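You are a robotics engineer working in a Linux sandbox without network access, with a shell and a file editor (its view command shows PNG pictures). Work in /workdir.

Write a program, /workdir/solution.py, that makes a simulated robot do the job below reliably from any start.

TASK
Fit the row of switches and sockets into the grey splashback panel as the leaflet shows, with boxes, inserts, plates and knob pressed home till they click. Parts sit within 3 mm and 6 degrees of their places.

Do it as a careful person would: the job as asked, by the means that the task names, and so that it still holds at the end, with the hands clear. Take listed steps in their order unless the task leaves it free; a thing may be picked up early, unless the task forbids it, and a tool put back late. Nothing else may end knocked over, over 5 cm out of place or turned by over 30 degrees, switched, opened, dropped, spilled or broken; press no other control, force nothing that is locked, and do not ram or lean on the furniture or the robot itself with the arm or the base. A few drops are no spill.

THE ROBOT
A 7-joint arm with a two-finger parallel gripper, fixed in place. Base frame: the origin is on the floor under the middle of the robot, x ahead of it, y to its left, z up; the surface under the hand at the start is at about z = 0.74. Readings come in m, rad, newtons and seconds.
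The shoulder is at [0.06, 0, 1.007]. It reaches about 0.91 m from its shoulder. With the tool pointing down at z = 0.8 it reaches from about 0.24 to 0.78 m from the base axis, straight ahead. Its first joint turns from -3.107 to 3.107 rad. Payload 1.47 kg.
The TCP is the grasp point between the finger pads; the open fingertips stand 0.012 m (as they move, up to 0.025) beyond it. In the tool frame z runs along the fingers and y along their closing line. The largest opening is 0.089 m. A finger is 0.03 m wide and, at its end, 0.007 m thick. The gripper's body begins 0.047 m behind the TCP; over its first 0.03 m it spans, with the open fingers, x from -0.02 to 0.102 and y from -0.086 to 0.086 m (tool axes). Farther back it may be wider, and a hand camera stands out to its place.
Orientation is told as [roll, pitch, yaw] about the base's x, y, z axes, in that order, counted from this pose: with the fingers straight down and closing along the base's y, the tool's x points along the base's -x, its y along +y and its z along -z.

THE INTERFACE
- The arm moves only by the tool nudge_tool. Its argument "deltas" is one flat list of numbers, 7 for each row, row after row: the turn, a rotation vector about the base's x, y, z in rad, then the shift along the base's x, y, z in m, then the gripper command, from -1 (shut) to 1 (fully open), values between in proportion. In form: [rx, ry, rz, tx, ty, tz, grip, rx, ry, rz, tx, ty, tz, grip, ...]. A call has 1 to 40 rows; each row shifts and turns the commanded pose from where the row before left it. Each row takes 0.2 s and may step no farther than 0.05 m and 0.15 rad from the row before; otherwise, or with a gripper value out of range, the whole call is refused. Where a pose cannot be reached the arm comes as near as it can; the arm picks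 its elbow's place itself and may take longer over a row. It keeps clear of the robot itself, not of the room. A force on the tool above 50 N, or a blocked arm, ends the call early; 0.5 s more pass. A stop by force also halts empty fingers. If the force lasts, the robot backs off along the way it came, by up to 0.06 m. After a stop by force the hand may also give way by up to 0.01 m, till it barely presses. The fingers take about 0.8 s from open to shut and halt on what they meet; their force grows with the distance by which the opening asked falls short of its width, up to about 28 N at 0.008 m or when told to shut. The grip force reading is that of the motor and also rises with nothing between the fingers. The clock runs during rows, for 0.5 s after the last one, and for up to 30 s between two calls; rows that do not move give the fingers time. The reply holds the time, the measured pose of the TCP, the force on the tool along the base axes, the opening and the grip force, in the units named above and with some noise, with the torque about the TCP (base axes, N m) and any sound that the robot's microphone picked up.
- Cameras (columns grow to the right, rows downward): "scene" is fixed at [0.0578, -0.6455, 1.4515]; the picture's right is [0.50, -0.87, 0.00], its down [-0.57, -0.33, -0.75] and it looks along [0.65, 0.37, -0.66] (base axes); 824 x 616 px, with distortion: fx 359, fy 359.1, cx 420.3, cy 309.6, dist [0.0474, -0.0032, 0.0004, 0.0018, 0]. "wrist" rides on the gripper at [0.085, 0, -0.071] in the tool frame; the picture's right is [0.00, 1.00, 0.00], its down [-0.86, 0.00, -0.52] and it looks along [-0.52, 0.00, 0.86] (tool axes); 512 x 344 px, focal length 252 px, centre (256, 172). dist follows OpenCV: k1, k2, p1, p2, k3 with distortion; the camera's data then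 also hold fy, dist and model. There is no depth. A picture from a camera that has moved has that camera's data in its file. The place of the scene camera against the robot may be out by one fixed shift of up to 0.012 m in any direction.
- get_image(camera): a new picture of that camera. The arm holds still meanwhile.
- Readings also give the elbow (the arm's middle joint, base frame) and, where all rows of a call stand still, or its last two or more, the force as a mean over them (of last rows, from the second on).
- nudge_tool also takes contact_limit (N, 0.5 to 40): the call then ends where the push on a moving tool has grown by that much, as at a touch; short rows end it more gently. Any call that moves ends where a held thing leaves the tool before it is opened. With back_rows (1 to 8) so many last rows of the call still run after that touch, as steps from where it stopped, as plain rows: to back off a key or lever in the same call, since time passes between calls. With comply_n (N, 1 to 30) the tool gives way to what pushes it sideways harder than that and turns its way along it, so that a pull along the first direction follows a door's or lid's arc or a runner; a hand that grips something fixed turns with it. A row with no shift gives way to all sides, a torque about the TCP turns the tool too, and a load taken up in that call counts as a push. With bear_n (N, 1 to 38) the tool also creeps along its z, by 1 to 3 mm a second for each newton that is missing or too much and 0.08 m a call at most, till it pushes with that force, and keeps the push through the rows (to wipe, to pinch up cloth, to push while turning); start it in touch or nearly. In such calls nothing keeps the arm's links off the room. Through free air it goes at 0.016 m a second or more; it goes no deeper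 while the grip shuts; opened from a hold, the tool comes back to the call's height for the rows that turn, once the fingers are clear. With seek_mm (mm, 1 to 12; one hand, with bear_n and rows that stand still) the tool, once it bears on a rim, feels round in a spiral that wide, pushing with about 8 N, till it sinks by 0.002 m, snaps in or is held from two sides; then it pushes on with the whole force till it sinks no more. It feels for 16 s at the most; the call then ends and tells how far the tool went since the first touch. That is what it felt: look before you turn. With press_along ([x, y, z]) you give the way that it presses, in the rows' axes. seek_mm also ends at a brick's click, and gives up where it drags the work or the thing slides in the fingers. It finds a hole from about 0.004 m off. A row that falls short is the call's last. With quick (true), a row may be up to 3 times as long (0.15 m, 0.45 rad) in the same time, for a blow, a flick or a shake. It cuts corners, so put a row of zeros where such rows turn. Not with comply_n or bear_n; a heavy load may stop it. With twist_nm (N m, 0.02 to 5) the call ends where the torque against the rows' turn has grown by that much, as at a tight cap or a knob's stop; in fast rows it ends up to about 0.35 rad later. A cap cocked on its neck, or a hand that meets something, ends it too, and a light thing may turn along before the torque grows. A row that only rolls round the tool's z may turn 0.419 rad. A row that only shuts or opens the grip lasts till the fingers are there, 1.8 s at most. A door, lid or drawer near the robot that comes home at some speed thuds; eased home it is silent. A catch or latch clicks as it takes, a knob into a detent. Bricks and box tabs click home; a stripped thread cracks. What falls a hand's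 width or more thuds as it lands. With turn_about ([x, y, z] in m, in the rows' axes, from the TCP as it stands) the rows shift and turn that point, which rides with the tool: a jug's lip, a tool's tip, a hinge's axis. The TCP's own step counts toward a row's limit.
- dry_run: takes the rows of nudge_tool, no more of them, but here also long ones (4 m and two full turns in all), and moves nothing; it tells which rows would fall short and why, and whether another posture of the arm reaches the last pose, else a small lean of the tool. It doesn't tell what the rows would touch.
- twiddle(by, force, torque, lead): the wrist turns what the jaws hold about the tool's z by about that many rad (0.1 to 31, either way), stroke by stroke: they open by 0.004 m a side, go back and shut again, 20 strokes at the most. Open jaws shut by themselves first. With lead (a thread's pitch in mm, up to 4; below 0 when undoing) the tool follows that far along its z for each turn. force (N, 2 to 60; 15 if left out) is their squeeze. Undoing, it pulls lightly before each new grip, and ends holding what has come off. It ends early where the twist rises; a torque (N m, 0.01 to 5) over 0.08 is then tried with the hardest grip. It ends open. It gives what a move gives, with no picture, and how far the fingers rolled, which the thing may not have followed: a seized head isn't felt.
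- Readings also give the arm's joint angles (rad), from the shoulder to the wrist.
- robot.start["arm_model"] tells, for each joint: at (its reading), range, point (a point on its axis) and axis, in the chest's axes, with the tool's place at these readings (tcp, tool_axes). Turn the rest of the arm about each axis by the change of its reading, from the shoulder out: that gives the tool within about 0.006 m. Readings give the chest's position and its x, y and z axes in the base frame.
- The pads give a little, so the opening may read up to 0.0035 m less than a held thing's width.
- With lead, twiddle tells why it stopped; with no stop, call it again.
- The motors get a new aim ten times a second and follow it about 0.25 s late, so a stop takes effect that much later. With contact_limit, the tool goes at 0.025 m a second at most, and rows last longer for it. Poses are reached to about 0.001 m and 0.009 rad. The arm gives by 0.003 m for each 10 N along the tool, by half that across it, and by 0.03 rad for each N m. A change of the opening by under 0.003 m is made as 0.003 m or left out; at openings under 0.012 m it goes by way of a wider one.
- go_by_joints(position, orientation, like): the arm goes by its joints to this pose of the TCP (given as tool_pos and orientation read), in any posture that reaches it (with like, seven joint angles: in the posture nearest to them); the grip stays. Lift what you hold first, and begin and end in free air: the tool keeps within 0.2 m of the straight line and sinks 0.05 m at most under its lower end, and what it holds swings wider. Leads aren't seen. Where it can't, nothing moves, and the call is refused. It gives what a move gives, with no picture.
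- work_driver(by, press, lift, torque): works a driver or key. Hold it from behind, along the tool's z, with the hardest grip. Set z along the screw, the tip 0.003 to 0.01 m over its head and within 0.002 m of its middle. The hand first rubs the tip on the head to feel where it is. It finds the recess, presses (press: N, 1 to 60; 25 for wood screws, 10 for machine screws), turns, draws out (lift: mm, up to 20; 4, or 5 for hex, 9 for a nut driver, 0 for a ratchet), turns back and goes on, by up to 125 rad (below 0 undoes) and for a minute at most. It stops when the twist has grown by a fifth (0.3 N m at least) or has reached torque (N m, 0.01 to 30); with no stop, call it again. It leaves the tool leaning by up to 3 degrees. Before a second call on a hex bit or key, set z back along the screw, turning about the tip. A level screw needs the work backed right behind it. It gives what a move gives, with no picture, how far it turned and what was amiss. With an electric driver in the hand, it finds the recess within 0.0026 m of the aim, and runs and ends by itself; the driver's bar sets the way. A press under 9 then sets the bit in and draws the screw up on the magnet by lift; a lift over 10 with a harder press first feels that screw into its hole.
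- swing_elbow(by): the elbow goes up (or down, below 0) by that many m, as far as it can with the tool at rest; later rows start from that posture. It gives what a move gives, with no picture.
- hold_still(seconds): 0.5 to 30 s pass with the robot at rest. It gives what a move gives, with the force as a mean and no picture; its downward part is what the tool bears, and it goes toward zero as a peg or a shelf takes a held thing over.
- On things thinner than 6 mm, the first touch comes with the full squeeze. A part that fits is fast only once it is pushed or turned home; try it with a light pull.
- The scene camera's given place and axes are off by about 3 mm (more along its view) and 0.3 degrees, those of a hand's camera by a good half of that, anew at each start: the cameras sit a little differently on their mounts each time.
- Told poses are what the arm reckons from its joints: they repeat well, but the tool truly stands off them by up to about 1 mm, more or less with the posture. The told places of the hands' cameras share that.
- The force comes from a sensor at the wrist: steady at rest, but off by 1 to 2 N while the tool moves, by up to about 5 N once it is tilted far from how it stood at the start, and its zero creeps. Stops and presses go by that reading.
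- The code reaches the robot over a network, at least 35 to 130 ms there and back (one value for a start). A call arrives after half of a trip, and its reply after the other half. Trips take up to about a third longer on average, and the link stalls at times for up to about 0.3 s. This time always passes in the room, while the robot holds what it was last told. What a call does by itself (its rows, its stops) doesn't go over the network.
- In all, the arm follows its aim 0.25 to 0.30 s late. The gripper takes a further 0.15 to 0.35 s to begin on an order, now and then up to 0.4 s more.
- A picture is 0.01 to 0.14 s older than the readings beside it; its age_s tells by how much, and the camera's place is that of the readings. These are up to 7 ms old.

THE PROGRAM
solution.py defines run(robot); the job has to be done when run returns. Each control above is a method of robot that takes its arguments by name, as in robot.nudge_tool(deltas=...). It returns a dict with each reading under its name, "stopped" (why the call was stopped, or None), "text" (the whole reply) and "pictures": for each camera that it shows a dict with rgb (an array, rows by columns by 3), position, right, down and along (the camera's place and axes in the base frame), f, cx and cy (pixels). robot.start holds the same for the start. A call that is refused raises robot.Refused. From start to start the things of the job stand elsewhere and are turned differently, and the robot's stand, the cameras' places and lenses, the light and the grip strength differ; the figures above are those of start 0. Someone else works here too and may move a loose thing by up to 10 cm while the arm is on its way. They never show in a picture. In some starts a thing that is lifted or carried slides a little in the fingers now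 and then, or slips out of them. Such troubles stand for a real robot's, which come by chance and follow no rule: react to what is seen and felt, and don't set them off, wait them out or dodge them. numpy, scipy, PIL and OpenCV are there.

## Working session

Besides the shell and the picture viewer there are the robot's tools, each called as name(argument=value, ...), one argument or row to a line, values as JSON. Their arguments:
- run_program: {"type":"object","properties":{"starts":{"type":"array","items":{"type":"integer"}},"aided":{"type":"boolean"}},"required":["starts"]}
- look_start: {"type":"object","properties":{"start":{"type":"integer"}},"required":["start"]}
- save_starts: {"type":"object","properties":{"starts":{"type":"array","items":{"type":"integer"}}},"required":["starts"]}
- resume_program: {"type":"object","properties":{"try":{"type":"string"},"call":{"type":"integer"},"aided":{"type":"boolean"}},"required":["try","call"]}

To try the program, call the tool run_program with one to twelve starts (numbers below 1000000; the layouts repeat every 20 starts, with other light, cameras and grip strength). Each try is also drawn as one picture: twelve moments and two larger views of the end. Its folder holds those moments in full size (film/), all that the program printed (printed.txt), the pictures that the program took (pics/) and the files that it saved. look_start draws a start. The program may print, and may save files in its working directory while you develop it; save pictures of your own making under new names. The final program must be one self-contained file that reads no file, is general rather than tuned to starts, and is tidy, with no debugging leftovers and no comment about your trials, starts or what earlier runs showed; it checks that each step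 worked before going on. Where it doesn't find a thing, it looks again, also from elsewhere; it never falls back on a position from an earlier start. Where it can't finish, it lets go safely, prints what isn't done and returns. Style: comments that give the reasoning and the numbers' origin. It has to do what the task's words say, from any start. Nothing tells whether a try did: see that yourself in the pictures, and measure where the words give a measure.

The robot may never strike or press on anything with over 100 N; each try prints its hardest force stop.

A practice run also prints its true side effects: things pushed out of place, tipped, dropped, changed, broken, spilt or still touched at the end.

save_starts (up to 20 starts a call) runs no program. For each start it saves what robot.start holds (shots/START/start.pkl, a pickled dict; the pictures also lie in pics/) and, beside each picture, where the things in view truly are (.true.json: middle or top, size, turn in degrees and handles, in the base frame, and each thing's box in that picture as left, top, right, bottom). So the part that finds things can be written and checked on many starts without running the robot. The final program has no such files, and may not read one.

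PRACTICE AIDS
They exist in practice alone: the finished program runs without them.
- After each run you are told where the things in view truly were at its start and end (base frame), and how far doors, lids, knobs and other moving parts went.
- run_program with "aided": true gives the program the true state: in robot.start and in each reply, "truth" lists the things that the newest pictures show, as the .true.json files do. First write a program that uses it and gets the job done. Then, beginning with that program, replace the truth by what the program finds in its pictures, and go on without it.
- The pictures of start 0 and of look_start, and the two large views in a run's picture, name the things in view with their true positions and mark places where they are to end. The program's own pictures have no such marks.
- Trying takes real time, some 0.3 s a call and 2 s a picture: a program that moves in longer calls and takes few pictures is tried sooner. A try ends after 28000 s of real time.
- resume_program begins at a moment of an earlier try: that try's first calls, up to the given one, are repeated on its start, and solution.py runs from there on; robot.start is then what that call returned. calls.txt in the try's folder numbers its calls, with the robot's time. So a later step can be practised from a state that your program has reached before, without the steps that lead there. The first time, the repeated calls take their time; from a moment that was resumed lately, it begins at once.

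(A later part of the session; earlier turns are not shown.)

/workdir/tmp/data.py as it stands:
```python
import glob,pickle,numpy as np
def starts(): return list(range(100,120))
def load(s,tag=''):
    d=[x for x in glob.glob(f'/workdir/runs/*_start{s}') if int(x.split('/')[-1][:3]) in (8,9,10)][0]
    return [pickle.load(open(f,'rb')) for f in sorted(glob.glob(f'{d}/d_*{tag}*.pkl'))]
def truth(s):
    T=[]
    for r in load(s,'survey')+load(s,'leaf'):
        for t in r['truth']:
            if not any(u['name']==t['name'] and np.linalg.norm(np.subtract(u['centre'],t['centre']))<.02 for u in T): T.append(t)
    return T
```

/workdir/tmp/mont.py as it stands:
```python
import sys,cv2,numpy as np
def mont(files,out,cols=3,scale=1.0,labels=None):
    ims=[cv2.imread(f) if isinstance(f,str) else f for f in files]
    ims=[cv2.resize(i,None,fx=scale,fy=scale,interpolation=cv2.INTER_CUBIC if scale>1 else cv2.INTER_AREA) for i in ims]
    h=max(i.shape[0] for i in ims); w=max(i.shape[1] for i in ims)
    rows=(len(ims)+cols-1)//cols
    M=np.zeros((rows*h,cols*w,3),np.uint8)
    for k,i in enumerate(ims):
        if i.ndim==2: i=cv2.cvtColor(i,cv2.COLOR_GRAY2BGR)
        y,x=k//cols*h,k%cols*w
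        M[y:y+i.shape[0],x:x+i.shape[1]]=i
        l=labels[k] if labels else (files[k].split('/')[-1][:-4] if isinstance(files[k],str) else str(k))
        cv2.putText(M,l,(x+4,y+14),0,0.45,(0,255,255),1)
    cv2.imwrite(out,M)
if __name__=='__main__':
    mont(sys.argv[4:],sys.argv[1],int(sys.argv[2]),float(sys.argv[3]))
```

```bash
cd /workdir && tmp/L 024_start122 . 150 | awk '/fit_part cover/{f=1} f' | head -230
```

```text
[250|422] SNAP 250 fit_part cover frame
[253|426] approach #34 cover frame score 0.97 true-est [ 0.1 -0.5 -0. ] yaw 0.1 tilt 0 r 0.36 lean 0.00 twist 0.42 open 31 upright 5.6s
[257|436]   grip 14.9 F [0.3 0.5 0.7] q [ 0.5  0.1 -0.1  2.7 -0.   0.4 -0.4]
[259|438]   match 0.8504 0.8504
[259|438]   held #35 True shift [-0.2 -0.1 -0.1] turn [-1.  -4.2 -2.5] true-est [ 0.5 -0.9 -0. ] yaw -0.4 tilt 0 open 14.9
[262|443]    try 1 [-0.   0.1 66. ] -2.9296
[263|444]   lower True [-0.  -0.2  9.5] F [ 0.   0.4 -0.6]
[268|452] frame end 0.2002
[270|457] frame end 0.2003
[271|458] SNAP 271 fit_part rocker plate
[274|463] approach #36 rocker plate score 1.00 true-est [-0.1 -0.   0.4] yaw 0.4 tilt 0 r 0.62 lean 0.00 twist -0.50 open 71 upright 3.4s
[278|470]   grip 54.5 F [0.1 0.5 0.4] q [ 0.2  0.8 -0.2  1.6  0.2  0.8  0.4]
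[280|477]   match 0.8462 0.8462
[280|477]   held #37 True shift [ 0.1  0.3 -0.3] turn [-3.9  0.2  1.5] true-est [-0.  -0.8  0.3] yaw -0.3 tilt 0 open 54.5
[283|482]    try 1 [-0.2  0.1 69.3] 5.3367
[283|482]   lower True [-0.2  0.1  5.3] F [0.2 0.2 0.8]
[289|490]   touch 1.4003
[290|492]     bear 22.0000 0.8183 [-2.4 -3.  21.9]
[291|493]     bear 30.0000 0.8175 [-5.8 -5.2 32.9]
[292|494]   proud -0.2967 9 9
[293|495]   pressed true-est [ 0.  -0.1  0.4] yaw -1.0 tilt 0
[293|495] SNAP 293 fit_part dimmer plate
[296|500] approach #38 dimmer plate score 1.00 true-est [ 0.1 -0.9 -0.3] yaw -0.1 tilt 0 r 0.71 lean 0.00 twist -0.22 open 71 upright 3.6s
[300|508]   grip 54.5 F [ 0.5 -1.3  5.4] q [ 1.2  1.1  0.1  0.9 -0.1  1.1  0.3]
[302|514]   match 1.0000 1.0000
[302|514]   held #39 True shift [-0.3 -0.5  0.6] turn [ 0.9 -1.1 -2. ] true-est [-0.1 -0.1  0.2] yaw -0.0 tilt 1 open 54.5
[304|517] heard pop
[308|522]    try 1 [ 0.6 -0.4 77. ] 0.5976
[310|526]    try 2 [-0.7 -0.7 71.9] 0.5976
[312|529]    try 3 [ 0.7 -0.1 77.4] -7.3995
[314|532]    try 4 [-0.1  1.7 78.2] 1.5975
[316|536]    try 5 [-0.7 -0.7 71.8] 1.5975
[318|539]    try 6 [ 1.  -0.2 77.3] 1.5975
[320|542]    try 7 [-1.2  0.1 77.7] 1.5975
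[322|546]    try 8 [ 0.8 -0.3 71.8] 1.5949
[324|549]    try 9 [ 0.9  1.  78.3] -7.4003
[326|553]    try 10 [-1.8 -0.5 72. ] 1.5955
[328|556]    try 11 [ 2.  -0.8 78.3] 1.5955
[330|560]    try 12 [-1.1  1.4 78.4] 1.5955
[332|564]    try 13 [ 0.3 -1.2 71.3] 1.5955
[334|566]    try 14 [ 0.6  0.6 78. ] 1.5955
[336|568]   lower False [-1.   0.4 28.3] F [ 0.4  0.3 -0.1]
[338|570]   match 0.9808 0.9808
[338|570]   held #40 True shift [-0.1 -0.  -0.1] turn [-0.3  4.5  2.8] true-est [0.2 0.3 0.8] yaw -0.4 tilt 1 open 54.5
[341|575]    try 1 [ 0.2  0.1 77.7] -1.2180
[343|578]    try 2 [-0.7  0.6 78.3] -1.2180
[345|582]    try 3 [ 0.3 -0.8 72.3] -1.2168
[347|585]    try 4 [ 0.1  0.9 78.2] -1.2210
[349|590]    try 5 [-0.8 -0.4 71.3] -1.2187
[351|593]    try 6 [ 0.5 -0.4 76.9] 7.7796
[353|596]    try 7 [ 0.   0.2 78. ] -5.2204
[355|601]    try 8 [ 0.5 -1.2 71.6] 1.7798
[357|604]    try 9 [ 0.3  1.9 78.4] 3.7820
[359|608]    try 10 [-1.  -0.9 71.4] -5.2177
[361|612]    try 11 [ 0.7 -0.4 77.3] -5.2177
[363|615]    try 12 [-0.3  1.4 78.2] 3.7827
[365|619]    try 13 [-0.1 -1.5 71.3] 3.7803
[367|622]    try 14 [ 1.7  1.  78.2] -7.2180
[369|624]   lower False [-2.  -0.1 27.7] F [0.6 0.5 0.1]
[369|624] PRINT the dimmer plate does not go in
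[373|631]   laid aside at [ -42.7 -155.4    0. ]
[373|631] SNAP 373 fit_part dimmer plate
[376|634] approach #41 dimmer plate score 1.00 true-est [ 0.  -0.1 -0.3] yaw -0.3 tilt 0 r 0.32 lean 0.00 twist 0.10 open 71 upright 2.7s
[380|642]   grip 54.8 F [0.5 0.7 0.4] q [ 0.6 -0.   0.1  2.8  0.   0.4 -0.1]
[382|644]   match 0.8462 0.8462
[382|644]   held #42 True shift [-0.1 -0.1  0.5] turn [ 0.   2.  -3.5] true-est [-0.  -0.5 -0.1] yaw 0.1 tilt 0 open 54.8
[387|652]    try 1 [-0.1 -0.5 72.2] -2.8982
[389|656]    try 2 [-0.3 -0.7 69.9] -1.9102
[391|659]    try 3 [ 0.2  0.7 78.9] -0.8982
[393|662]    try 4 [ 0.1  1.2 79. ] -0.8982
[395|667]    try 5 [-0.4 -1.1 66.8] -0.8490
[396|667]   lower True [-0.4 -1.1  2.3] F [0.3 0.1 1.6]
[402|675]   touch 1.0790
[403|677]     bear 22.0000 0.8161 [-2.4 -0.8 21.5]
[404|678]   proud -0.4225 10 10
[405|678]   pressed true-est [-0.3 -1.5 -0.3] yaw -1.0 tilt 0
[405|678] SNAP 405 fit_part socket plate
[408|684] approach #43 socket plate score 1.00 true-est [-0.3 -0.4  0.3] yaw -0.1 tilt 0 r 0.58 lean 0.28 twist -0.36 open 71 RELOCATE 4.5s
[412|691]   grip 54.8 F [-0.3  0.5  6.3] q [ 0.2  0.8 -0.1  1.4  0.2  1.2  0.2]
[416|697]   laid aside at [268.7 -16.1   0. ]
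[419|703] approach #44 socket plate score 1.00 true-est [ 0.2 -0.1  0.3] yaw 0.3 tilt 0 r 0.58 lean 0.00 twist 1.22 open 71 upright 3.4s
[423|710]   grip 54.5 F [0.7 0.6 0.4] q [ 0.   0.6  0.1  1.8 -0.1  0.7 -1.1]
[425|714]   match 0.8654 0.8654
[425|714]   held #45 True shift [ 0.4 -0.4  0.3] turn [-0.3  2.8 -0.5] true-est [ 0.2 -1.  -0.1] yaw 0.1 tilt 0 open 54.5
[429|719]    try 1 [ 0.4  0.4 72.8] 0.0705
[431|722]    try 2 [-0.6  0.1 72.7] -1.9288
[433|724]    try 3 [ 0.2 -1.2 70.8] 7.0663
[435|727]    try 4 [ 0.7  1.1 72.8] -1.9258
[437|730]    try 5 [-1.2 -0.8 72.7] -1.9278
[439|732]    try 6 [ 1.2  0.4 73. ] 0.0773
[441|734]    try 7 [-1.3  0.3 72.9] 0.0748
[443|737]    try 8 [ 0.3 -0.9 72.7] -0.9391
[445|739]    try 9 [ 0.8  0.9 72.9] 0.0609
[447|742]    try 10 [-1.4 -0.2 72.6] 0.0704
[449|744]    try 11 [ 2.  -0.9 72.7] 0.0748
[451|746]    try 12 [-1.   1.3 72.7] 0.0729
[453|750]    try 13 [-0.5 -0.9 70.5] -1.9271
[455|752]    try 14 [ 1.   0.6 72.7] 0.0729
[457|754]   lower False [-1.7 -0.4 19.4] F [0.8 0.5 0.1]
[459|756]   match 1.0000 1.0000
[459|756]   held #46 True shift [-0.9  0.  -0.1] turn [-0.9  0.2 -1.7] true-est [-0.1  0.1  0.2] yaw -0.1 tilt 0 open 54.5
[462|760]    try 1 [-0.2  0.3 72.8] 1.7205
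[464|762]    try 2 [-0.2 -0.3 72.8] 1.7205
[466|765]    try 3 [ 0.6 -0.6 73. ] 1.7205
[468|767]    try 4 [ 0.2  1.  72.9] 1.7205
[470|769]    try 5 [-0.9 -1.2 72.9] -7.2971
[472|772]    try 6 [ 1.1  0.9 72.8] 1.7200
[474|774]    try 7 [-1.3  0.1 72.9] -0.2791
[476|777]    try 8 [ 0.5 -1.  72.6] -0.2791
[478|779]    try 9 [ 1.   0.7 73. ] -0.2791
[480|782]    try 10 [-1.3 -0.  72.6] 0.7210
[482|784]    try 11 [ 0.6 -1.  72.9] 1.7209
[484|786]    try 12 [ 0.2  1.7 72.7] -0.2796
[486|789]    try 13 [-0.8 -1.7 72.7] 1.7204
[488|791]    try 14 [ 1.   1.2 72.8] 1.7204
[490|793]   lower False [-1.9 -0.8 19.1] F [0.5 0.5 0.3]
[490|793] PRINT the socket plate does not go in
[494|800]   laid aside at [  42.5 -155.7    0. ]
[494|800] SNAP 494 fit_part socket plate
[497|803] approach #47 socket plate score 1.00 true-est [ 0.6 -0.6  0.3] yaw -0.4 tilt 0 r 0.34 lean 0.00 twist 0.23 open 71 upright 1.8s
[501|810]   grip 54.5 F [0.3 0.6 0.5] q [ 0.2  0.   0.2  2.7 -0.   0.4 -0.2]
[503|812]   match 0.9808 0.9808
[503|812]   held #48 True shift [ 0.5 -0.3  0.3] turn [1.  1.8 0.5] true-est [0.2 0.2 0.7] yaw 0.0 tilt 0 open 54.5
[509|819]    try 1 [-0.4 -0.  72.9] -2.9660
[511|822]    try 2 [-0.1  0.7 72.7] -2.9660
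[513|824]    try 3 [ 0.9 -0.2 72.5] -2.9660
[515|826]    try 4 [-0.1  0.2 72.7] 6.0340
[517|829]    try 5 [-0.4 -0.7 72.9] -2.9611
[519|831]    try 6 [ 1.   0.7 73. ] -2.9636
[521|834]    try 7 [-1.6  0.2 72.8] 6.0271
[523|836]    try 8 [ 0.6 -0.9 72.8] -2.9591
[525|839]    try 9 [ 0.5  0.3 73. ] 1.0291
[527|841]    try 10 [-1.6 -0.  72.9] 1.0291
[529|843]    try 11 [ 1.3 -1.1 72.6] 1.0291
[531|846]    try 12 [-0.4  1.8 73. ] 1.0291
[533|848]    try 13 [-0.  -1.2 72.7] 1.0291
[535|850]    try 14 [ 1.1  0.7 72.8] 1.0291
[537|852]   lower False [-1.6 -0.6 19. ] F [0.3 0.7 0.1]
[539|854]   match 1.0000 1.0000
[539|854]   held #49 True shift [ 0.3 -0.1  0.3] turn [ 1.6 -0.3  0.9] true-est [0.2 0.5 0.9] yaw 0.5 tilt 0 open 54.5
[542|859]    try 1 [ 0.2  0.6 72.5] 5.1227
[544|861]    try 2 [-0.3 -0.5 72.2] 3.0811
[546|864]    try 3 [-0.2 -0.1 72.1] -3.9051
[548|866]    try 4 [-0.3  0.2 72.3] -3.9051
[550|869]    try 5 [ 0.2 -0.2 72.2] 5.1113
[552|872]    try 6 [ 0.9 -0.  72.6] -3.9137
[554|874]    try 7 [-1.3  0.3 72.2] 6.1064
[556|876]    try 8 [ 0.7 -1.  72.2] -1.9001
[558|879]    try 9 [ 0.3  1.  72.4] -1.9054
[560|882]    try 10 [-1.5 -1.  72.3] -1.9048
[562|884]    try 11 [ 1.9 -0.1 72. ] 0.0990
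[564|886]    try 12 [-0.6  1.8 72.4] -0.9048
[566|889]    try 13 [-0.7 -2.  72.4] 0.0952
[568|891]    try 14 [ 1.2  1.2 72.3] 1.0961
[570|893]   lower False [-1.4 -0.4 19.4] F [0.4 1.1 0.6]
[570|893] PRINT the socket plate does not go in
[574|900]   laid aside at [  42.5 -155.6    0. ]
[574|900] SNAP 574 fit_part socket plate
[577|903] approach #50 socket plate score 1.00 true-est [-0.2 -0.4  0.3] yaw 0.1 tilt 0 r 0.34 lean 0.00 twist 0.24 open 71 upright 1.7s
[581|911]   grip 54.8 F [0.4 0.7 0.3] q [ 0.2  0.   0.2  2.7 -0.   0.4 -0.2]
[583|913]   match 0.8654 0.8654
[583|913]   held #51 True shift [-0.5 -0.4  0.3] turn [ 2.3  0.  -4. ] true-est [ 0.6 -0.3  0.5] yaw 0.5 tilt 0 open 54.8
[586|917]    try 1 [ 0.5 -0.6 72.7] -0.4183
[588|920]    try 2 [-0.7  0.2 72.4] -0.4159
[590|922]    try 3 [ 0.6 -0.8 73.1] 1.6017
[592|925]    try 4 [-0.2  1.1 72.9] 1.5968
[594|927]    try 5 [-0.4 -0.6 72.8] 1.5742
[596|930]    try 6 [ 0.8  0.3 72.6] 1.5828
[598|932]    try 7 [-1.6  0.9 72.8] -0.4176
[600|934]    try 8 [ 0.8 -1.5 73.1] -0.3871
[602|937]    try 9 [ 0.8  0.8 72.9] -1.4252
[604|939]    try 10 [-1.6 -0.6 72.8] -2.4252
[606|942]    try 11 [ 1.8  0.1 72.5] -2.4169
[608|944]    try 12 [-0.7  0.6 72.8] 6.5782
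[610|946]    try 13 [-0.5 -0.9 72.7] -2.4198
[612|949]    try 14 [ 1.1  0.9 72.7] 0.5851
[614|951]   lower False [-1.6  0.1 18.9] F [0.6 0.9 0.1]
[616|953]   match 0.8654 0.8654
[616|953]   held #52 True shift [-0.1 -0.2  0.1] turn [0.2 0.8 0.1] true-est [ 0.3 -0.4  1. ] yaw 0.0 tilt 0 open 54.5
[621|958]    try 1 [ 0.1  0.2 72.8] -1.4821
[623|961]    try 2 [-1.   0.1 72.6] -2.4744
[625|963]    try 3 [ 1.3 -0.3 72.7] -0.4636
[627|966]    try 4 [-0.5  0.6 72.5] 0.5317
[629|968]    try 5 [ 0.1 -0.6 72.7] -0.4715
[631|971]    try 6 [ 0.   0.  72.8] 1.5285
[633|974]    try 7 [-0.8  1.2 72.5] 1.5336
[635|976]    try 8 [ 0.8 -1.1 72.4] 1.5336
[637|978]    try 9 [ 0.3  1.  72.7] 1.5336
[639|981]    try 10 [-1.2 -0.4 72.8] 1.5167
[641|984]    try 11 [ 2.1 -0.6 72.5] -7.4686
[643|986]    try 12 [-1.4  1.1 72.7] 3.5322
[645|989]    try 13 [-0.4 -1.2 72.5] 3.5281
[647|991]    try 14 [ 1.1  0.4 72.7] -5.4612
[649|993]   lower False [-1.1 -0.5 18.9] F [0.6 0.9 0.2]
[649|993] PRINT the socket plate does not go in
[653|1000]   laid aside at [  42.8 -155.6    0. ]
[653|1000] SNAP 653 fit_part socket plate
[656|1003] approach #53 socket plate score 1.00 true-est [ 0.4 -0.5  0.3] yaw -0.1 tilt 0 r 0.34 lean 0.00 twist 0.24 open 71 upright 1.7s
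[660|1011]   grip 54.5 F [0.5 0.7 0.2] q [ 0.2  0.   0.2  2.7 -0.   0.4 -0.2]
[662|1013]   match 0.8654 0.8654
[662|1013]   held #54 True shift [-0.2 -0.5  0.1] turn [-1.  -1.   0.2] true-est [ 0.6 -0.5  0.6] yaw -0.1 tilt 0 open 54.5
[667|1019]    try 1 [ 0.1  0.5 73. ] 0.3663
[669|1021]    try 2 [-0.2 -0.8 73. ] -7.6260
[671|1024]    try 3 [-0.1 -0.5 72.9] 0.3710
[673|1026]    try 4 [ 0.1  0.7 73.1] 0.3710
[675|1029]    try 5 [-0.1  0.1 72.6] 1.3826
[677|1031]    try 6 [ 1.3 -0.  73.1] 1.3736
[679|1033]    try 7 [-1.2 -0.2 73. ] 1.3885
[681|1036]    try 8 [ 0.5 -0.3 73.1] 1.3736
[683|1038]    try 9 [ 1.1  0.9 73. ] 2.3664
[685|1041]    try 10 [-1.9 -0.3 72.6] -6.6197
[687|1043]    try 11 [ 1.2 -0.6 72.9] 2.3786
[689|1046]    try 12 [ 0.   0.9 73. ] 1.3735
[691|1050]    try 13 [-1.  -1.4 72.6] 1.3904
[693|1052]    try 14 [ 1.1  1.  73.2] 2.3695
[695|1054]   lower False [-1.6 -0.2 18.7] F [ 0.4  0.8 -0.2]
[697|1056]   match 0.9038 0.9038
[697|1056]   held #55 True shift [0.  0.1 0.1] turn [-0.3  1.3  1. ] true-est [ 0.4 -0.7  0.2] yaw 0.4 tilt 0 open 54.5
[701|1061]    try 1 [-0.7 -0.1 73.1] 1.3652
[703|1063]    try 2 [-0.3  0.6 72.8] 1.3514
[705|1066]    try 3 [ 0.8 -1.1 72.8] 1.3668
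[707|1068]    try 4 [-0.6  0.8 72.7] 1.3821
[709|1070]    try 5 [-0.4 -0.8 72.7] 1.3662
[711|1073]    try 6 [ 1.2  0.4 72.9] -6.6418
[713|1075]    try 7 [-1.   0.2 72.9] -0.6338
[715|1078]    try 8 [ 0.6 -0.8 72.9] 1.3673
[717|1080]    try 9 [ 0.   0.2 73. ] 1.3673
[719|1082]    try 10 [-1.   0.  72.8] 1.3635
[721|1085]    try 11 [ 1.1 -0.2 72.9] 1.3635
[723|1087]    try 12 [-0.4  1.6 72.8] 1.3673
```

```bash
cd /workdir && tmp/L 024_start123 . 150 | awk '/fit_part cover/{f=1} f' | head -120
```

```text
[276|476] SNAP 276 fit_part cover frame
[279|481] approach #34 cover frame score 0.97 true-est [ 0.7 -0.5 -0. ] yaw 0.3 tilt 0 r 0.37 lean 0.00 twist -0.11 open 31 upright 5.2s
[283|491]   grip 14.9 F [ 0.6 -0.5  1. ] q [ 0.4  0.1  0.5  2.6 -0.1  0.5  0.2]
[285|493]   match 0.8480 0.8480
[285|493]   held #35 True shift [0.1 0.1 0.1] turn [ 0.5 -2.8 -0.6] true-est [-0.3 -1.  -0.1] yaw 0.3 tilt 0 open 14.9
[288|499]    try 1 [ 0.1  0.4 66.3] 1.7984
[289|500]   lower True [-0.   0.4  8. ] F [ 1.   0.1 -0.3]
[294|508] frame end 0.3004
[296|513] frame end 0.4002
[297|514] SNAP 297 fit_part rocker plate
[300|521] approach #36 rocker plate score 1.00 true-est [ 1.2 -1.   0.4] yaw 0.3 tilt 0 r 0.68 lean 0.00 twist -2.25 open 71 upright 3.8s
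[304|529]   grip 54.5 F [ 0.8 -0.2  0. ] q [ 0.6  1.  -0.1  1.2  0.1  1.   2.2]
[306|535]   match 0.7885 0.7885
[306|535]   held #37 True shift [ 0.7  0.1 -0.1] turn [-0.3  6.6 -1.3] true-est [ 0.4 -0.9 -0.4] yaw 0.0 tilt 0 open 54.5
[312|542]    try 1 [-0.5  0.2 67.6] 0.5823
[313|543]   lower True [-0.6  0.4  1.8] F [ 0.6 -0.5 -0.3]
[319|552]   touch 2.1010
[320|553]     bear 22.0000 0.8183 [-3.2 -7.5 24. ]
[321|554]   proud 0.5024 9 9
[322|555]   pressed true-est [ 0.7 -0.7  0.4] yaw -0.1 tilt 0
[322|555] SNAP 322 fit_part dimmer plate
[325|560] approach #38 dimmer plate score 1.00 true-est [ 0.6 -1.  -0.3] yaw 0.3 tilt 0 r 0.66 lean 0.00 twist 0.74 open 71 upright 2.7s
[329|568]   grip 54.5 F [ 1.2 -1.1  2.9] q [ 0.8  1.   0.4  1.3 -0.4  1.  -0.5]
[331|572]   match 0.9231 0.9231
[331|572]   held #39 True shift [-0.4  0.   0.4] turn [ 0.6  2.2 -0.9] true-est [ 0.4 -0.5  0.6] yaw -0.5 tilt 1 open 54.5
[336|580]    try 1 [-1.   0.4 69.5] -3.9267
[337|581]   lower True [-1.2  0.   5.2] F [0.8 0.2 0.1]
[343|590]   touch 4.1823
[344|591]     bear 22.0000 0.8184 [-7.1  0.6 20.8]
[345|592] STOPPED nudge_tool stopped in row 3: the held thing left the tool; the commanded pose is now the measured one
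[345|592]     bear 30.0000 0.8201 [-0.1 -3.1  5. ]
[346|594]     bear 38.0000 0.8180 [-7.6 -5.3 36.2]
[347|595] STOPPED nudge_tool stopped in row 2: the held thing left the tool; the commanded pose is now the measured one
[347|595]   proud 1.4614 9 10
[348|596]   pressed true-est [-1.  -0.8  2.7] yaw -0.1 tilt 5
[352|604]   grip 54.7 F [0.  2.5 0. ] q [ 0.5  0.4  0.3  2.  -0.2  0.8  0.1]
[357|614]   laid aside at [ -43.1 -154.4    0. ]
[357|614] PRINT the dimmer plate did not click home
[357|614] SNAP 357 fit_part dimmer plate
[360|617] approach #40 dimmer plate score 1.00 true-est [ 0.3 -0.9 -0.3] yaw -0.5 tilt 0 r 0.37 lean 0.00 twist -0.01 open 71 upright 1.9s
[364|625]   grip 54.5 F [ 1.   0.3 -0.4] q [ 0.5  0.1  0.4  2.6 -0.1  0.4  0.1]
[366|627]   match 0.8846 0.8846
[366|627]   held #41 True shift [-0.1 -0.   0.3] turn [ 0.3  0.6 -1.9] true-est [ 0.6 -0.9  0.4] yaw -0.3 tilt 0 open 54.5
[372|636]    try 1 [-0.9  0.2 68.9] 3.1515
[372|636]   lower True [-0.9  0.2  4.9] F [ 0.2  0.1 -0.4]
[378|644]   touch 0.9779
[379|646]     bear 22.0000 0.8164 [-1.8 -3.2 21.9]
[380|647]   proud -0.1280 10 10
[381|648]   pressed true-est [-1.  -0.8 -0.3] yaw -0.1 tilt 0
[381|648] SNAP 381 fit_part socket plate
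[384|653] approach #42 socket plate score 0.98 true-est [-0.1 -0.3  0.3] yaw -0.5 tilt 0 r 0.79 lean 0.42 twist -0.16 open 71 RELOCATE 3.2s
[388|661]   grip 54.5 F [ 1.3 -0.5  2.9] q [ 0.4  1.2  0.1  1.  -0.2  0.6  0.3]
[392|668]   laid aside at [282.7  82.    0. ]
[395|674] approach #43 socket plate score 1.00 true-est [ 0.4 -0.3  0.3] yaw 0.3 tilt 0 r 0.68 lean 0.00 twist 1.41 open 71 upright 3.8s
[399|682]   grip 54.5 F [ 0.9  0.1 -0.2] q [ 0.1  1.   0.4  1.1 -0.4  1.1 -1.2]
[401|686]   match 0.9038 0.9038
[401|686]   held #44 True shift [-0.2  0.2  0.5] turn [1.8 0.8 0.1] true-est [ 0.2 -0.1 -0.2] yaw -0.1 tilt 0 open 54.5
[406|693]    try 1 [ 0.7 -0.1 69. ] -3.8575
[407|694]   lower True [ 0.6 -0.1  4.9] F [ 1.3 -0.8  0.6]
[413|703]   touch 3.7015
[414|704]     bear 22.0000 0.8218 [-4.5 -2.8 22.1]
[415|706]     bear 30.0000 0.8217 [-4.4 -3.6 31.3]
[416|707]     bear 38.0000 0.8216 [-7.1 -6.4 41.5]
[417|708]   proud 2.3020 10 11
[418|709]   pressed true-est [ 0.9 -1.6  3.3] yaw -0.1 tilt 6
[422|718]   grip 55.7 F [-0.5 -1.   4.4] q [ 0.3  0.4  0.4  2.  -0.2  0.8  0. ]
[427|727]   laid aside at [  41.9 -155.5    0. ]
[427|727] PRINT the socket plate did not click home
[427|727] SNAP 427 fit_part socket plate
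[430|730] approach #45 socket plate score 1.00 true-est [ 0.2 -0.9  0.3] yaw -0.1 tilt 0 r 0.38 lean 0.00 twist 0.12 open 71 upright 2.0s
[434|737]   grip 54.5 F [1.  0.  0.5] q [ 0.2  0.1  0.4  2.6 -0.1  0.4 -0. ]
[436|739]   match 0.9423 0.9423
[436|739]   held #46 True shift [-0.7 -0.2  0.4] turn [2.6 1.1 0.8] true-est [-0.1 -0.3  0.4] yaw 0.0 tilt 0 open 54.5
[440|745]    try 1 [ 0.5 -0.7 68.9] 6.5236
[441|746]   lower True [ 0.5 -0.8  4.9] F [ 0.9 -0.4  0.9]
[447|755]   touch 3.3016
[448|756]     bear 22.0000 0.8217 [-4.5 -1.7 22.3]
[449|758]     bear 30.0000 0.8216 [-6.6 -3.6 32.2]
[450|759]     bear 38.0000 0.8215 [-8.6 -4.7 41.7]
[451|760]   proud 2.2041 10 11
[452|761]   pressed true-est [ 0.9 -1.6  3.3] yaw -0.1 tilt 6
[456|770]   grip 55.7 F [ 1.  -0.8  3.2] q [ 0.3  0.4  0.4  2.  -0.2  0.8  0. ]
[461|778]   laid aside at [  41.5 -157.     0. ]
[461|778] PRINT the socket plate did not click home
[461|778] SNAP 461 fit_part socket plate
[464|781] approach #47 socket plate score 1.00 true-est [ 0.3 -1.   0.3] yaw 0.1 tilt 0 r 0.38 lean 0.00 twist 0.12 open 71 upright 1.8s
[468|789]   grip 54.7 F [ 0.9 -0.1  0.2] q [ 0.2  0.1  0.4  2.6 -0.1  0.4 -0.1]
[470|791]   match 0.8462 0.8462
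[470|791]   held #48 True shift [-0.1  0.2  0.5] turn [ 1.5  2.5 -1.8] true-est [ 0.3 -0.9  0.4] yaw -0.1 tilt 0 open 54.5
[474|797]    try 1 [-0.3 -0.5 70.5] 0.0812
[476|800]    try 2 [ 1.   0.1 69. ] -1.9170
[477|802]   lower True [ 0.9 -0.   4.8] F [ 1.8 -0.5  0.6]
[483|810]   touch 3.5016
[484|812]     bear 22.0000 0.8218 [-3.  -1.3 22.2]
[485|813]     bear 30.0000 0.8217 [-5.  -2.7 31.8]
[486|815]     bear 38.0000 0.8216 [-7.6 -5.5 42. ]
[487|816]   proud 2.3014 10 11
[488|817]   pressed true-est [ 0.9 -1.6  3.3] yaw -0.1 tilt 6
[492|825]   grip 54.7 F [ 0.9 -1.9  3.9] q [ 0.3  0.4  0.4  2.  -0.2  0.8  0. ]
[497|834]   laid aside at [  41.3 -156.6    0. ]
[497|834] PRINT the socket plate did not click home
[497|834] SNAP 497 fit_part socket plate
[500|837] approach #49 socket plate score 1.00 true-est [ 0.1 -0.9  0.3] yaw -0.1 tilt 0 r 0.38 lean 0.00 twist 0.12 open 71 upright 1.7s
[504|845]   grip 54.5 F [1.  0.  0.5] q [ 0.2  0.1  0.4  2.6 -0.1  0.4 -0.1]
[506|847]   match 0.8846 0.8846
[506|847]   held #50 True shift [0.1 0.3 0.3] turn [-0.3 -0.3 -1.1] true-est [-0.1 -0.5  0.2] yaw -0.1 tilt 0 open 54.5
[509|852]    try 1 [ 0.6 -0.6 69.3] -2.6008
[509|852]   lower True [ 0.6 -0.6  5.3] F [0.9 0.  1.2]
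[515|860]   touch 3.4010
[516|862]     bear 22.0000 0.8215 [-4.5 -1.6 22.6]
[517|864]     bear 30.0000 0.8214 [-6.5 -3.  32.1]
[518|865]     bear 38.0000 0.8214 [-6.8 -3.9 40.8]
[519|866]   proud 2.1024 10 11
[520|867]   pressed true-est [ 0.9 -1.6  3.3] yaw -0.1 tilt 6
[524|876]   grip 55.7 F [ 0.8 -1.1  4.1] q [ 0.3  0.4  0.4  2.  -0.2  0.8  0. ]
[529|885]   laid aside at [  42.2 -156.2    0. ]
[529|885] PRINT the socket plate did not click home
[529|885] SNAP 529 fit_part socket plate
[532|887] approach #51 socket plate score 1.00 true-est [ 0.4 -0.5  0.3] yaw 0.3 tilt 0 r 0.38 lean 0.00 twist 0.13 open 71 upright 1.8s
[536|895]   grip 54.5 F [ 1.  -0.3  0.8] q [ 0.2  0.1  0.4  2.6 -0.1  0.4 -0.1]
```

```bash
cd /workdir && tmp/L 024_start126 . 150 | awk '/fit_part red/{f=1} f' | head -90; echo; tmp/L 024_start125 . 150 | sed -n 3,60p
```

```text
[148|258] SNAP 148 fit_part red insert
[151|263] approach #26 red insert score 1.00 true-est [-1.3 -0.3 -0.1] yaw -0.0 tilt 0 r 0.69 lean 0.00 twist 1.23 open 58 upright 3.4s
[155|272]   grip 42.0 F [-0.4 -0.4  7. ] q [ 0.5  1.   0.3  1.  -0.2  1.1 -1.1]
[156|274] STOPPED nudge_tool stopped in row 9: the force on the tool passed its limit at 50 N (the readings are from after the stop); the commanded po
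[156|274] TROUBLE in measure_held the red insert slipped out of the fingers
[156|274] PRINT the red insert slipped out of the fingers
[160|282] DROP at [-22.5  89.7  66.1] true-est [  7.1  34.7 -66.2] yaw 53.4 tilt 0
[160|282] SNAP 160 fit_part red insert
[162|286] approach #28 red insert score 0.98 true-est [-1.3 -0.9 -0.1] yaw 0.6 tilt 0 r 0.65 lean 0.00 twist 0.19 open 58 upright 2.1s
[166|294]   grip 42.0 F [-0.1 -0.1  0.6] q [ 0.6  0.8  0.2  1.3 -0.1  1.  -0.1]
[168|297]   match 0.6267 0.6267
[168|297]   held #29 True shift [0.4 0.4 0.2] turn [-0.1 -3.6  3.9] true-est [ 0.1 -0.9  0. ] yaw 0.4 tilt 0 open 42.0
[171|303]    try 1 [-0.2 -0.4 51.3] -2.7330
[172|305]   lower True [-1.   0.3  6.1] F [-0.6  0.4  0.7]
[178|313]   touch 1.4004
[179|315]     bear 22.0000 0.8122 [-4.4 -4.1 22.6]
[180|316]     bear 30.0000 0.8112 [-7.6 -7.8 34. ]
[181|317]   proud -0.0990 5 5
[182|318]   pressed true-est [-0.9 -1.2 -0.1] yaw 0.3 tilt 0
[182|318] SNAP 182 fit_part blue insert
[185|326] approach #30 blue insert score 0.99 true-est [-1.9 -0.1 -0.1] yaw 0.1 tilt 0 r 0.54 lean 0.00 twist -0.70 open 58 upright 4.3s
[189|335]   grip 42.0 F [-0.3  1.1  5.5] q [ 0.2  0.5 -0.1  2.   0.1  0.7  0.6]
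[191|339]   match 0.8243 0.8243
[191|339]   held #31 True shift [1.2 0.4 0.4] turn [2.4 8.8 3.1] true-est [-0.8 -0.5  0.7] yaw 0.6 tilt 0 open 42.0
[195|346]    try 1 [-0.2 -0.4 51.5] 1.8372
[196|348]   lower True [ 0.3 -0.2  1.3] F [-0.8 -0.4  0.6]
[202|356]   touch 1.4768
[203|358]     bear 22.0000 0.8115 [-4.9 -4.4 23.1]
[204|359]   proud 0.1766 6 6
[205|360]   pressed true-est [-1.2 -0.9 -0.1] yaw 0.3 tilt 0
[205|360] SNAP 205 fit_part black insert
[208|365] approach #32 black insert score 0.98 true-est [-1.   0.4 -0.1] yaw 0.3 tilt 0 r 0.61 lean 0.00 twist -0.79 open 58 upright 3.9s
[212|373]   grip 42.0 F [-0.2  0.   5. ] q [ 0.3  0.7 -0.1  1.6  0.1  0.8  0.7]
[214|377]   match 0.8108 0.8108
[214|377]   held #33 True shift [ 0.   0.1 -0.1] turn [-0.4  0.7 -0.4] true-est [-0.5 -0.1  0.1] yaw -0.0 tilt 0 open 42.0
[217|383]    try 1 [-0.4 -0.8 50.3] -4.0501
[218|385]   lower True [-0.4 -0.2  1.4] F [-0.9  0.8  1.1]
[224|392]   touch 1.3006
[225|394]     bear 22.0000 0.8113 [-6.5 -2.8 22.5]
[226|395]   proud 0.0006 7 7
[227|396]   pressed true-est [-0.8  0.2 -0.1] yaw 0.3 tilt 0
[227|396] SNAP 227 fit_part green insert
[230|402] approach #34 green insert score 1.00 true-est [-0.5  0.1 -0.1] yaw 0.4 tilt 0 r 0.64 lean 0.00 twist 1.10 open 58 upright 4.1s
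[234|410]   grip 42.0 F [-0.9 -0.2  8.5] q [-0.1  0.8  0.2  1.5 -0.1  0.9 -1. ]
[236|414]   match 0.8784 0.8784
[236|414]   held #35 True shift [-0.  -0.2  0.2] turn [-4.9  4.2  4. ] true-est [-1.4  0.2  0.5] yaw 0.4 tilt 1 open 42.0
[242|422]    try 1 [ 0.5 -0.1 51.1] -1.1229
[243|425]   lower True [0.5 0.1 1.3] F [-1.1  0.7  0. ]
[249|432]   touch 1.5009
[250|434]     bear 22.0000 0.8113 [-6.6 -2.4 21.8]
[251|435]   proud 0.0010 8 8
[252|436]   pressed true-est [-0.4 -0.2 -0.1] yaw 0.3 tilt 0
[252|436] SNAP 252 fit_part cover frame
[257|443] approach #37 cover frame score 0.92 true-est [-0.7 -0.2 -0.1] yaw 0.1 tilt 0 r 0.41 lean 0.00 twist 0.11 open 31 upright 10.4s
[261|453]   grip 15.2 F [-1.  -2.5  4.5] q [ 0.3  0.2  0.3  2.5 -0.1  0.5  0. ]
[263|454]   match 0.8268 0.8268
[263|454]   held #38 True shift [ 0.3  0.3 -0. ] turn [-9.5 -0.6  0.2] true-est [-1.6 -0.5  0.1] yaw 0.5 tilt 0 open 15.2
[268|462]    try 1 [ 0.2  0.1 65.4] -4.2739
[269|463]   lower True [ 0.  -0.3  8.1] F [ 1.4 -0.2  0.3]
[271|465] heard pop
[274|471] frame end 0.8000
[276|476] frame end 3.7000
[277|476] PRINT the frame is high
[280|481] leaflet est-true [  0.6 -21.5  -3.1] yaw 0.0685
[280|481] final cover frame true-est [-0.7 -1.4  2.9] yaw 0.3 tilt 3 [0.798, 0.814]
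[280|481] final rocker plate true-est [518.4  85.4 -63.7] yaw -59.7 tilt 0 [0.74, 0.755]
[280|481] final dimmer plate true-est [-188.2   56.2  -64.4] yaw 15.3 tilt 0 [0.74, 0.752]
[280|481] final socket plate true-est [237.7  96.  -63.8] yaw -8.7 tilt 0 [0.74, 0.755]
[280|481] final aerial plate true-est [-385.4  -67.8  -63.8] yaw 50.3 tilt 0 [0.74, 0.755]
[280|481] final knob true-est [532.3 -84.6 -77.6] yaw 0.0 tilt 0 [0.74, 0.755]
[280|481] RESULT fitted 8 bad ['cover frame', 'rocker plate', 'dimmer plate', 'socket plate', 'aerial plate', 'knob'] real 355s

[45|78] SNAP 45 fit_part box
[47|87] approach #20 box score 1.00 true-est [-0.8 -0.4 -0.4] yaw 0.0 tilt 0 r 0.55 lean 0.00 twist 0.00 open 86 upright 4.1s
[51|95]   grip 68.5 F [0.5 0.2 0.1] q [ 1.2  0.6  0.6  1.9 -0.5  0.8  0.3]
[53|100]   match 0.7407 0.7407
[53|100]   held #21 True shift [ 0.4  0.8 -0.2] turn [1.6 1.4 0. ] true-est [-0.6 -0.2 -0.5] yaw 0.0 tilt 0 open 68.5
[59|108]    try 1 [ 0.6 -0.4 49.9] 2.7968
[60|109]   lower True [ 0.7 -0.4 18.9] F [0.4 0.  0. ]
[66|118]   touch 1.5000
[67|119]     bear 22.0000 0.7653 [-2.3 -3.8 24.2]
[68|121]     bear 30.0000 0.7643 [-4.  -7.3 33.3]
[69|122]   proud -0.2991 1 1
[70|123]   pressed true-est [-0.5 -0.5 -0.1] yaw 0.0 tilt 0
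[70|123] SNAP 70 fit_part box
[73|128] approach #22 box score 1.00 true-est [-0.3  0.5 -0.4] yaw 0.0 tilt 0 r 0.58 lean 0.00 twist 0.50 open 86 upright 3.0s
[77|137]   grip 67.2 F [-0.1 -0.1  2.9] q [ 0.8  0.7  0.5  1.8 -0.4  0.8 -0.2]
[79|141]   match 0.6154 0.6154
[79|141]   held #23 True shift [-0.4 -1.1  0.1] turn [ 8.6 -1.9 -0.1] true-est [0.6 1.5 0.8] yaw 0.0 tilt 2 open 67.2
[85|148]    try 1 [ 0.1 -0.9 53.1] -0.1374
[87|152]    try 2 [ 0.   0.  54.4] -0.1374
[89|155]    try 3 [-0.  -0.6 53.3] -0.2125
[91|158]    try 4 [-0.2  1.3 55.5] -0.1458
[93|162]    try 5 [-0.6 -1.3 52.5] -0.1458
[95|165]    try 6 [ 1.1  1.6 55.6] -0.1423
[97|168]    try 7 [-0.1 -0.3 54.2] -2.1549
[99|172]    try 8 [-0.4 -1.4 50.6] -0.1549
[100|173]   lower True [-0.1 -1.1 23.4] F [ 0.  -0.3  0.6]
[106|182]   touch -5.4962
[106|182]   proud -5.4962 1 2
[107|183]   pressed true-est [  0.6   0.9 -22.1] yaw 0.0 tilt 0
[111|190] TROUBLE in grip the fingers met something beside the box
[111|190] PRINT the fingers met something beside the box
[111|190] SNAP 111 fit_part box
[114|194] approach #24 box score 1.00 true-est [-0.8 -0.  -0.4] yaw 0.0 tilt 0 r 0.45 lean 0.00 twist 0.00 open 86 upright 3.1s
[120|205] TROUBLE in grip the fingers did not close on the box as they should
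[120|205] PRINT the fingers did not close on the box as they should
[120|205] SNAP 120 fit_part box
[125|210] approach #26 box score 0.98 true-est [-0.3 -0.9 -0.4] yaw 0.0 tilt 0 r 0.45 lean 0.00 twist -0.75 open 86 upright 5.5s
[129|219]   grip 69.2 F [ 0.4 -0.1  0. ] q [ 0.8  0.3  0.6  2.3 -0.3  0.6  1. ]
[131|222]   match 0.7222 0.7222
[131|222]   held #27 True shift [-0.   0.4 -0.2] turn [2.6 1.1 0. ] true-est [-1.1 -0.3  0. ] yaw 0.0 tilt 0 open 69.2
[137|230]    try 1 [-0.1  0.7 49.7] 4.7987
[138|232]   lower True [-0.1  0.8 19.7] F [-0.1  0.1 -0.6]
[144|240]   touch 15.2000
[144|240]   proud 15.2000 1 2
[145|241]   pressed true-est [  0.6   2.3 -22.1] yaw 0.0 tilt 0
[149|249]   grip 69.2 F [-0.4  0.5  2.4] q [ 0.5  0.3  0.4  2.2 -0.2  0.7  0.2]
[154|259]   laid aside at [-268.9  -15.1    0. ]
[154|259] PRINT the box did not click home
[154|259] SNAP 154 fit_part box
[157|261] approach #28 box score 1.00 true-est [-0.8  0.  -0.4] yaw 0.0 tilt 0 r 0.54 lean 0.00 twist -0.00 open 86 upright 2.0s
[161|269]   grip 68.0 F [0.5 0.2 2. ] q [ 0.9  0.6  0.5  1.9 -0.4  0.8  0.3]
[163|273]   match 0.6111 0.6111
[163|273]   held #29 True shift [ 0.9  0.6 -0.1] turn [ 2.  -0.4 -0. ] true-est [-0.5 -0.7 -0.5] yaw 0.0 tilt 0 open 68.0
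[169|281]    try 1 [ 0.5 -0.  49.6] -4.2037
[170|283]   lower True [ 1.1 -0.4 19.7] F [0.  0.8 0. ]
[176|291]   touch 15.0002
[176|291]   proud 15.0002 1 2
[177|292]   pressed true-est [  1.3   4.4 -22.1] yaw 0.0 tilt 0
```

```bash
cd /workdir && cat tmp/show.py; cat tmp/exlib.py; ls runs/024_start121 | head -30; ls runs/024_start121/film
```

```text
import pickle,glob,sys,numpy as np,cv2
sys.path.insert(0,'/workdir/tmp')
from mont import mont
d=glob.glob(f'/workdir/runs/{sys.argv[1]}*')[0]
fs=[f for f in sorted(glob.glob(d+'/d_*.pkl')) if any(t in f.split('/')[-1] for t in sys.argv[4:])]
mont([pickle.load(open(f,'rb'))['pic']['rgb'][:,:,::-1].copy() for f in fs],'/workdir/tmp/a.png',int(sys.argv[2]),float(sys.argv[3]),[f.split('/')[-1][2:-4] for f in fs])

def _resume(robot,run,pkl,grip=-1.0):
    import glob
    r=pickle.load(open(glob.glob(f'/workdir/runs/{run}*/d_{pkl:03d}_*.pkl')[0],'rb'))
    K={k.name:k for k in [BOX,FRAME,KNOB,*INSERTS,*PLATES]}
    j=Fitter(_Robot(robot)); j.mount,j.gains=r['mount'],r['gains']; j.panel=Thing(PANEL,*r['panel'])
    j.held=r['held'] and Thing(K[r['held'][0]],*r['held'][1:]); j.fitted=[Thing(K[n],p,j.panel.R) for n,p in r['fitted']]
    j.arm.grip=grip; return j
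def _goal(j,kind,x): return Thing(kind,j.panel.world([x,0,kind.fit.seat]),j.panel.R)
calls.txt
d_001_measure_panel.pkl
d_002_measure_panel.pkl
d_003_measure_panel.pkl
d_004_measure_panel.pkl
d_005_measure_panel.pkl
d_006_measure_panel.pkl
d_007_measure_panel.pkl
d_008_survey.pkl
d_009_survey.pkl
d_010_survey.pkl
d_011_survey.pkl
d_012_survey.pkl
d_013_survey.pkl
d_014_survey.pkl
d_015_survey.pkl
d_016_survey.pkl
d_017_survey.pkl
d_018_approach.pkl
d_019_measure_held.pkl
d_020_approach.pkl
d_021_approach.pkl
d_022_approach.pkl
d_023_measure_held.pkl
d_024_approach.pkl
d_025_measure_held.pkl
d_026_approach.pkl
d_027_approach.pkl
d_028_approach.pkl
d_029_survey.pkl
00_0s.png
01_19s.png
02_47s.png
03_71s.png
04_97s.png
05_116s.png
06_147s.png
07_174s.png
08_212s.png
09_254s.png
10_318s.png
11_370s.png
```

View /workdir/runs/024_start126/film.png

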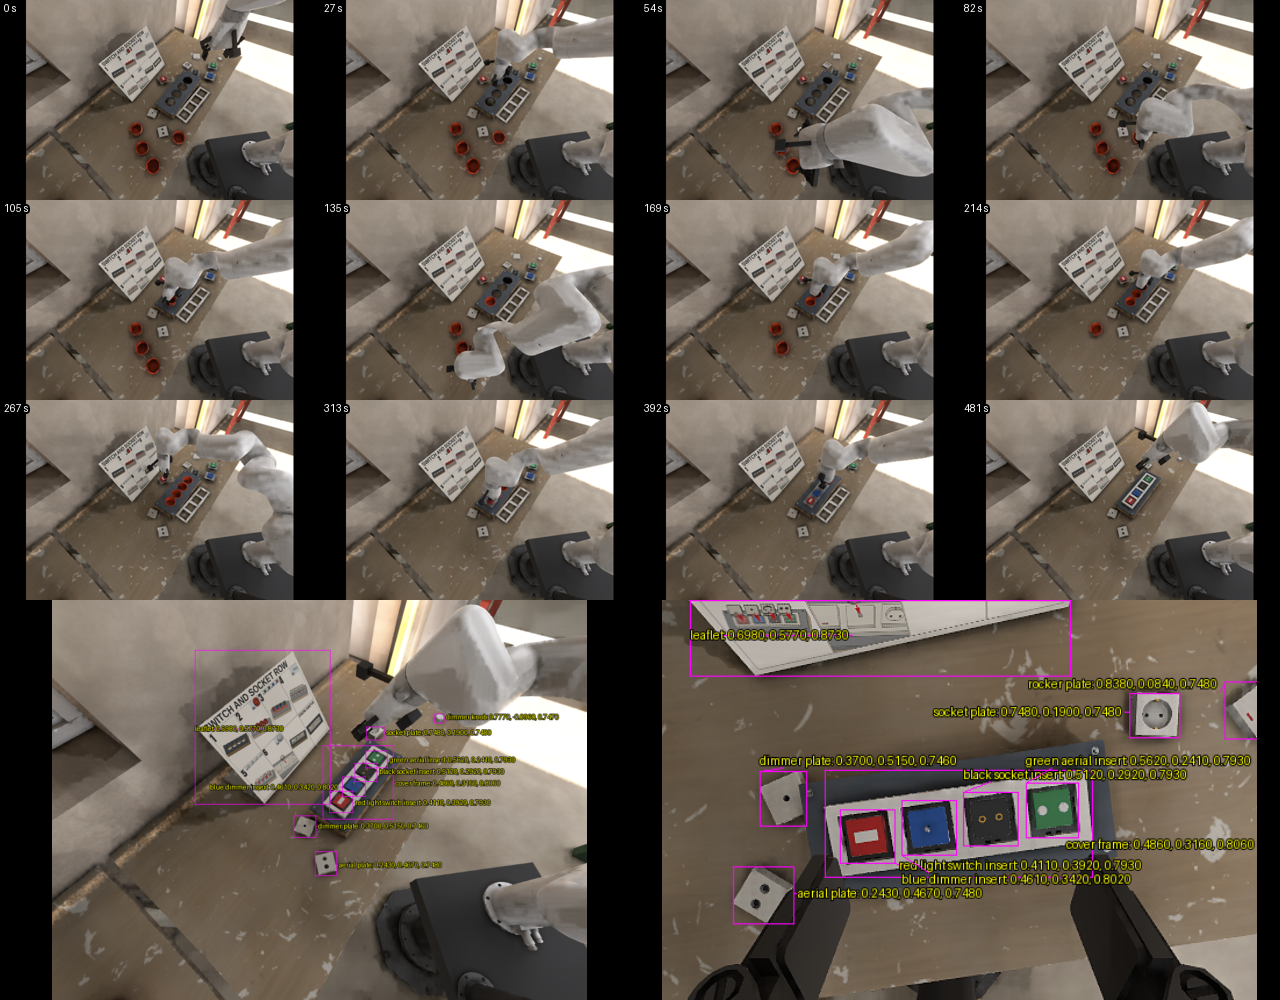

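```bash
cd /workdir && sed -n 150,160p runs/024_start126/calls.txt | cut -c1-600; cat tmp/t_util.py | head -40; python3 tmp/show.py 024_start126 3 0.8 026 027 028
```

```text
150 262.9 s nudge_tool
151 263.0 s get_image
152 265.6 s nudge_tool
153 266.9 s nudge_tool
154 270.0 s nudge_tool
155 272.2 s nudge_tool
156 274.4 s nudge_tool
157 276.1 s nudge_tool
158 278.7 s nudge_tool
159 282.0 s nudge_tool
160 282.1 s get_image
import sys,glob
sys.path.insert(0,'/workdir/tmp')
import data
from mont import mont
for f in sorted(glob.glob('/workdir/src/[0-8]*.py')): exec(compile(open(f).read(),f,'exec'))
np.set_printoptions(precision=2,suppress=True,linewidth=200)
def toolof(rep): return np.array(rep['tool_pos']),Rotation.from_euler('xyz',rep['orientation']).as_matrix()@ZERO_ORIENTATION
def gains_of(s):
    c=np.median([bench_colour(r['pic']['rgb']) for r in data.load(s,'survey')],0)
    return BENCH_TINT/(c/c[1])
def views(s,tag,mount=np.zeros(6)):
    g=gains_of(s); out=[]
    for r in data.load(s,tag):
        v=View(r['pic'],toolof(r['reply']),r['reply']['opening'],g,mount); v.rec=r; out.append(v)
    return out
def draw(v,things,scale=2,screens=()):
    im=np.clip(v.picture['rgb'][:,:,::-1]*(0.6+0.4*v.clear[...,None]),0,255).astype(np.uint8)
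    im=cv2.resize(im,None,fx=scale,fy=scale,interpolation=cv2.INTER_CUBIC)
    for t in things:
        P,g,r,s,_=v.edges(t,1.5,screens)
        for p,rr,ss in zip(v.project(P),r,s):
            c=(0,255,0) if abs(rr)<.8 and ss>.025 else (255,0,255)
            cv2.circle(im,tuple(np.round((p+0.5)*scale-0.5).astype(int)),1,c,-1)
        cv2.putText(im,'%s %.2f'%(t.kind.name[:5],t.match),tuple((v.project(t.p)*scale).astype(int)),0,0.45,(0,255,255),1)
    return im
def kind_of(n):
    if 'box' in n: return BOX
    if 'insert' in n: return [k for k in INSERTS if k.name.split()[0]==n.split()[0]][0]
    if 'plate' in n: return [k for k in PLATES if k.name==n][0]
    if 'knob' in n: return KNOB
    if 'frame' in n: return FRAME
```

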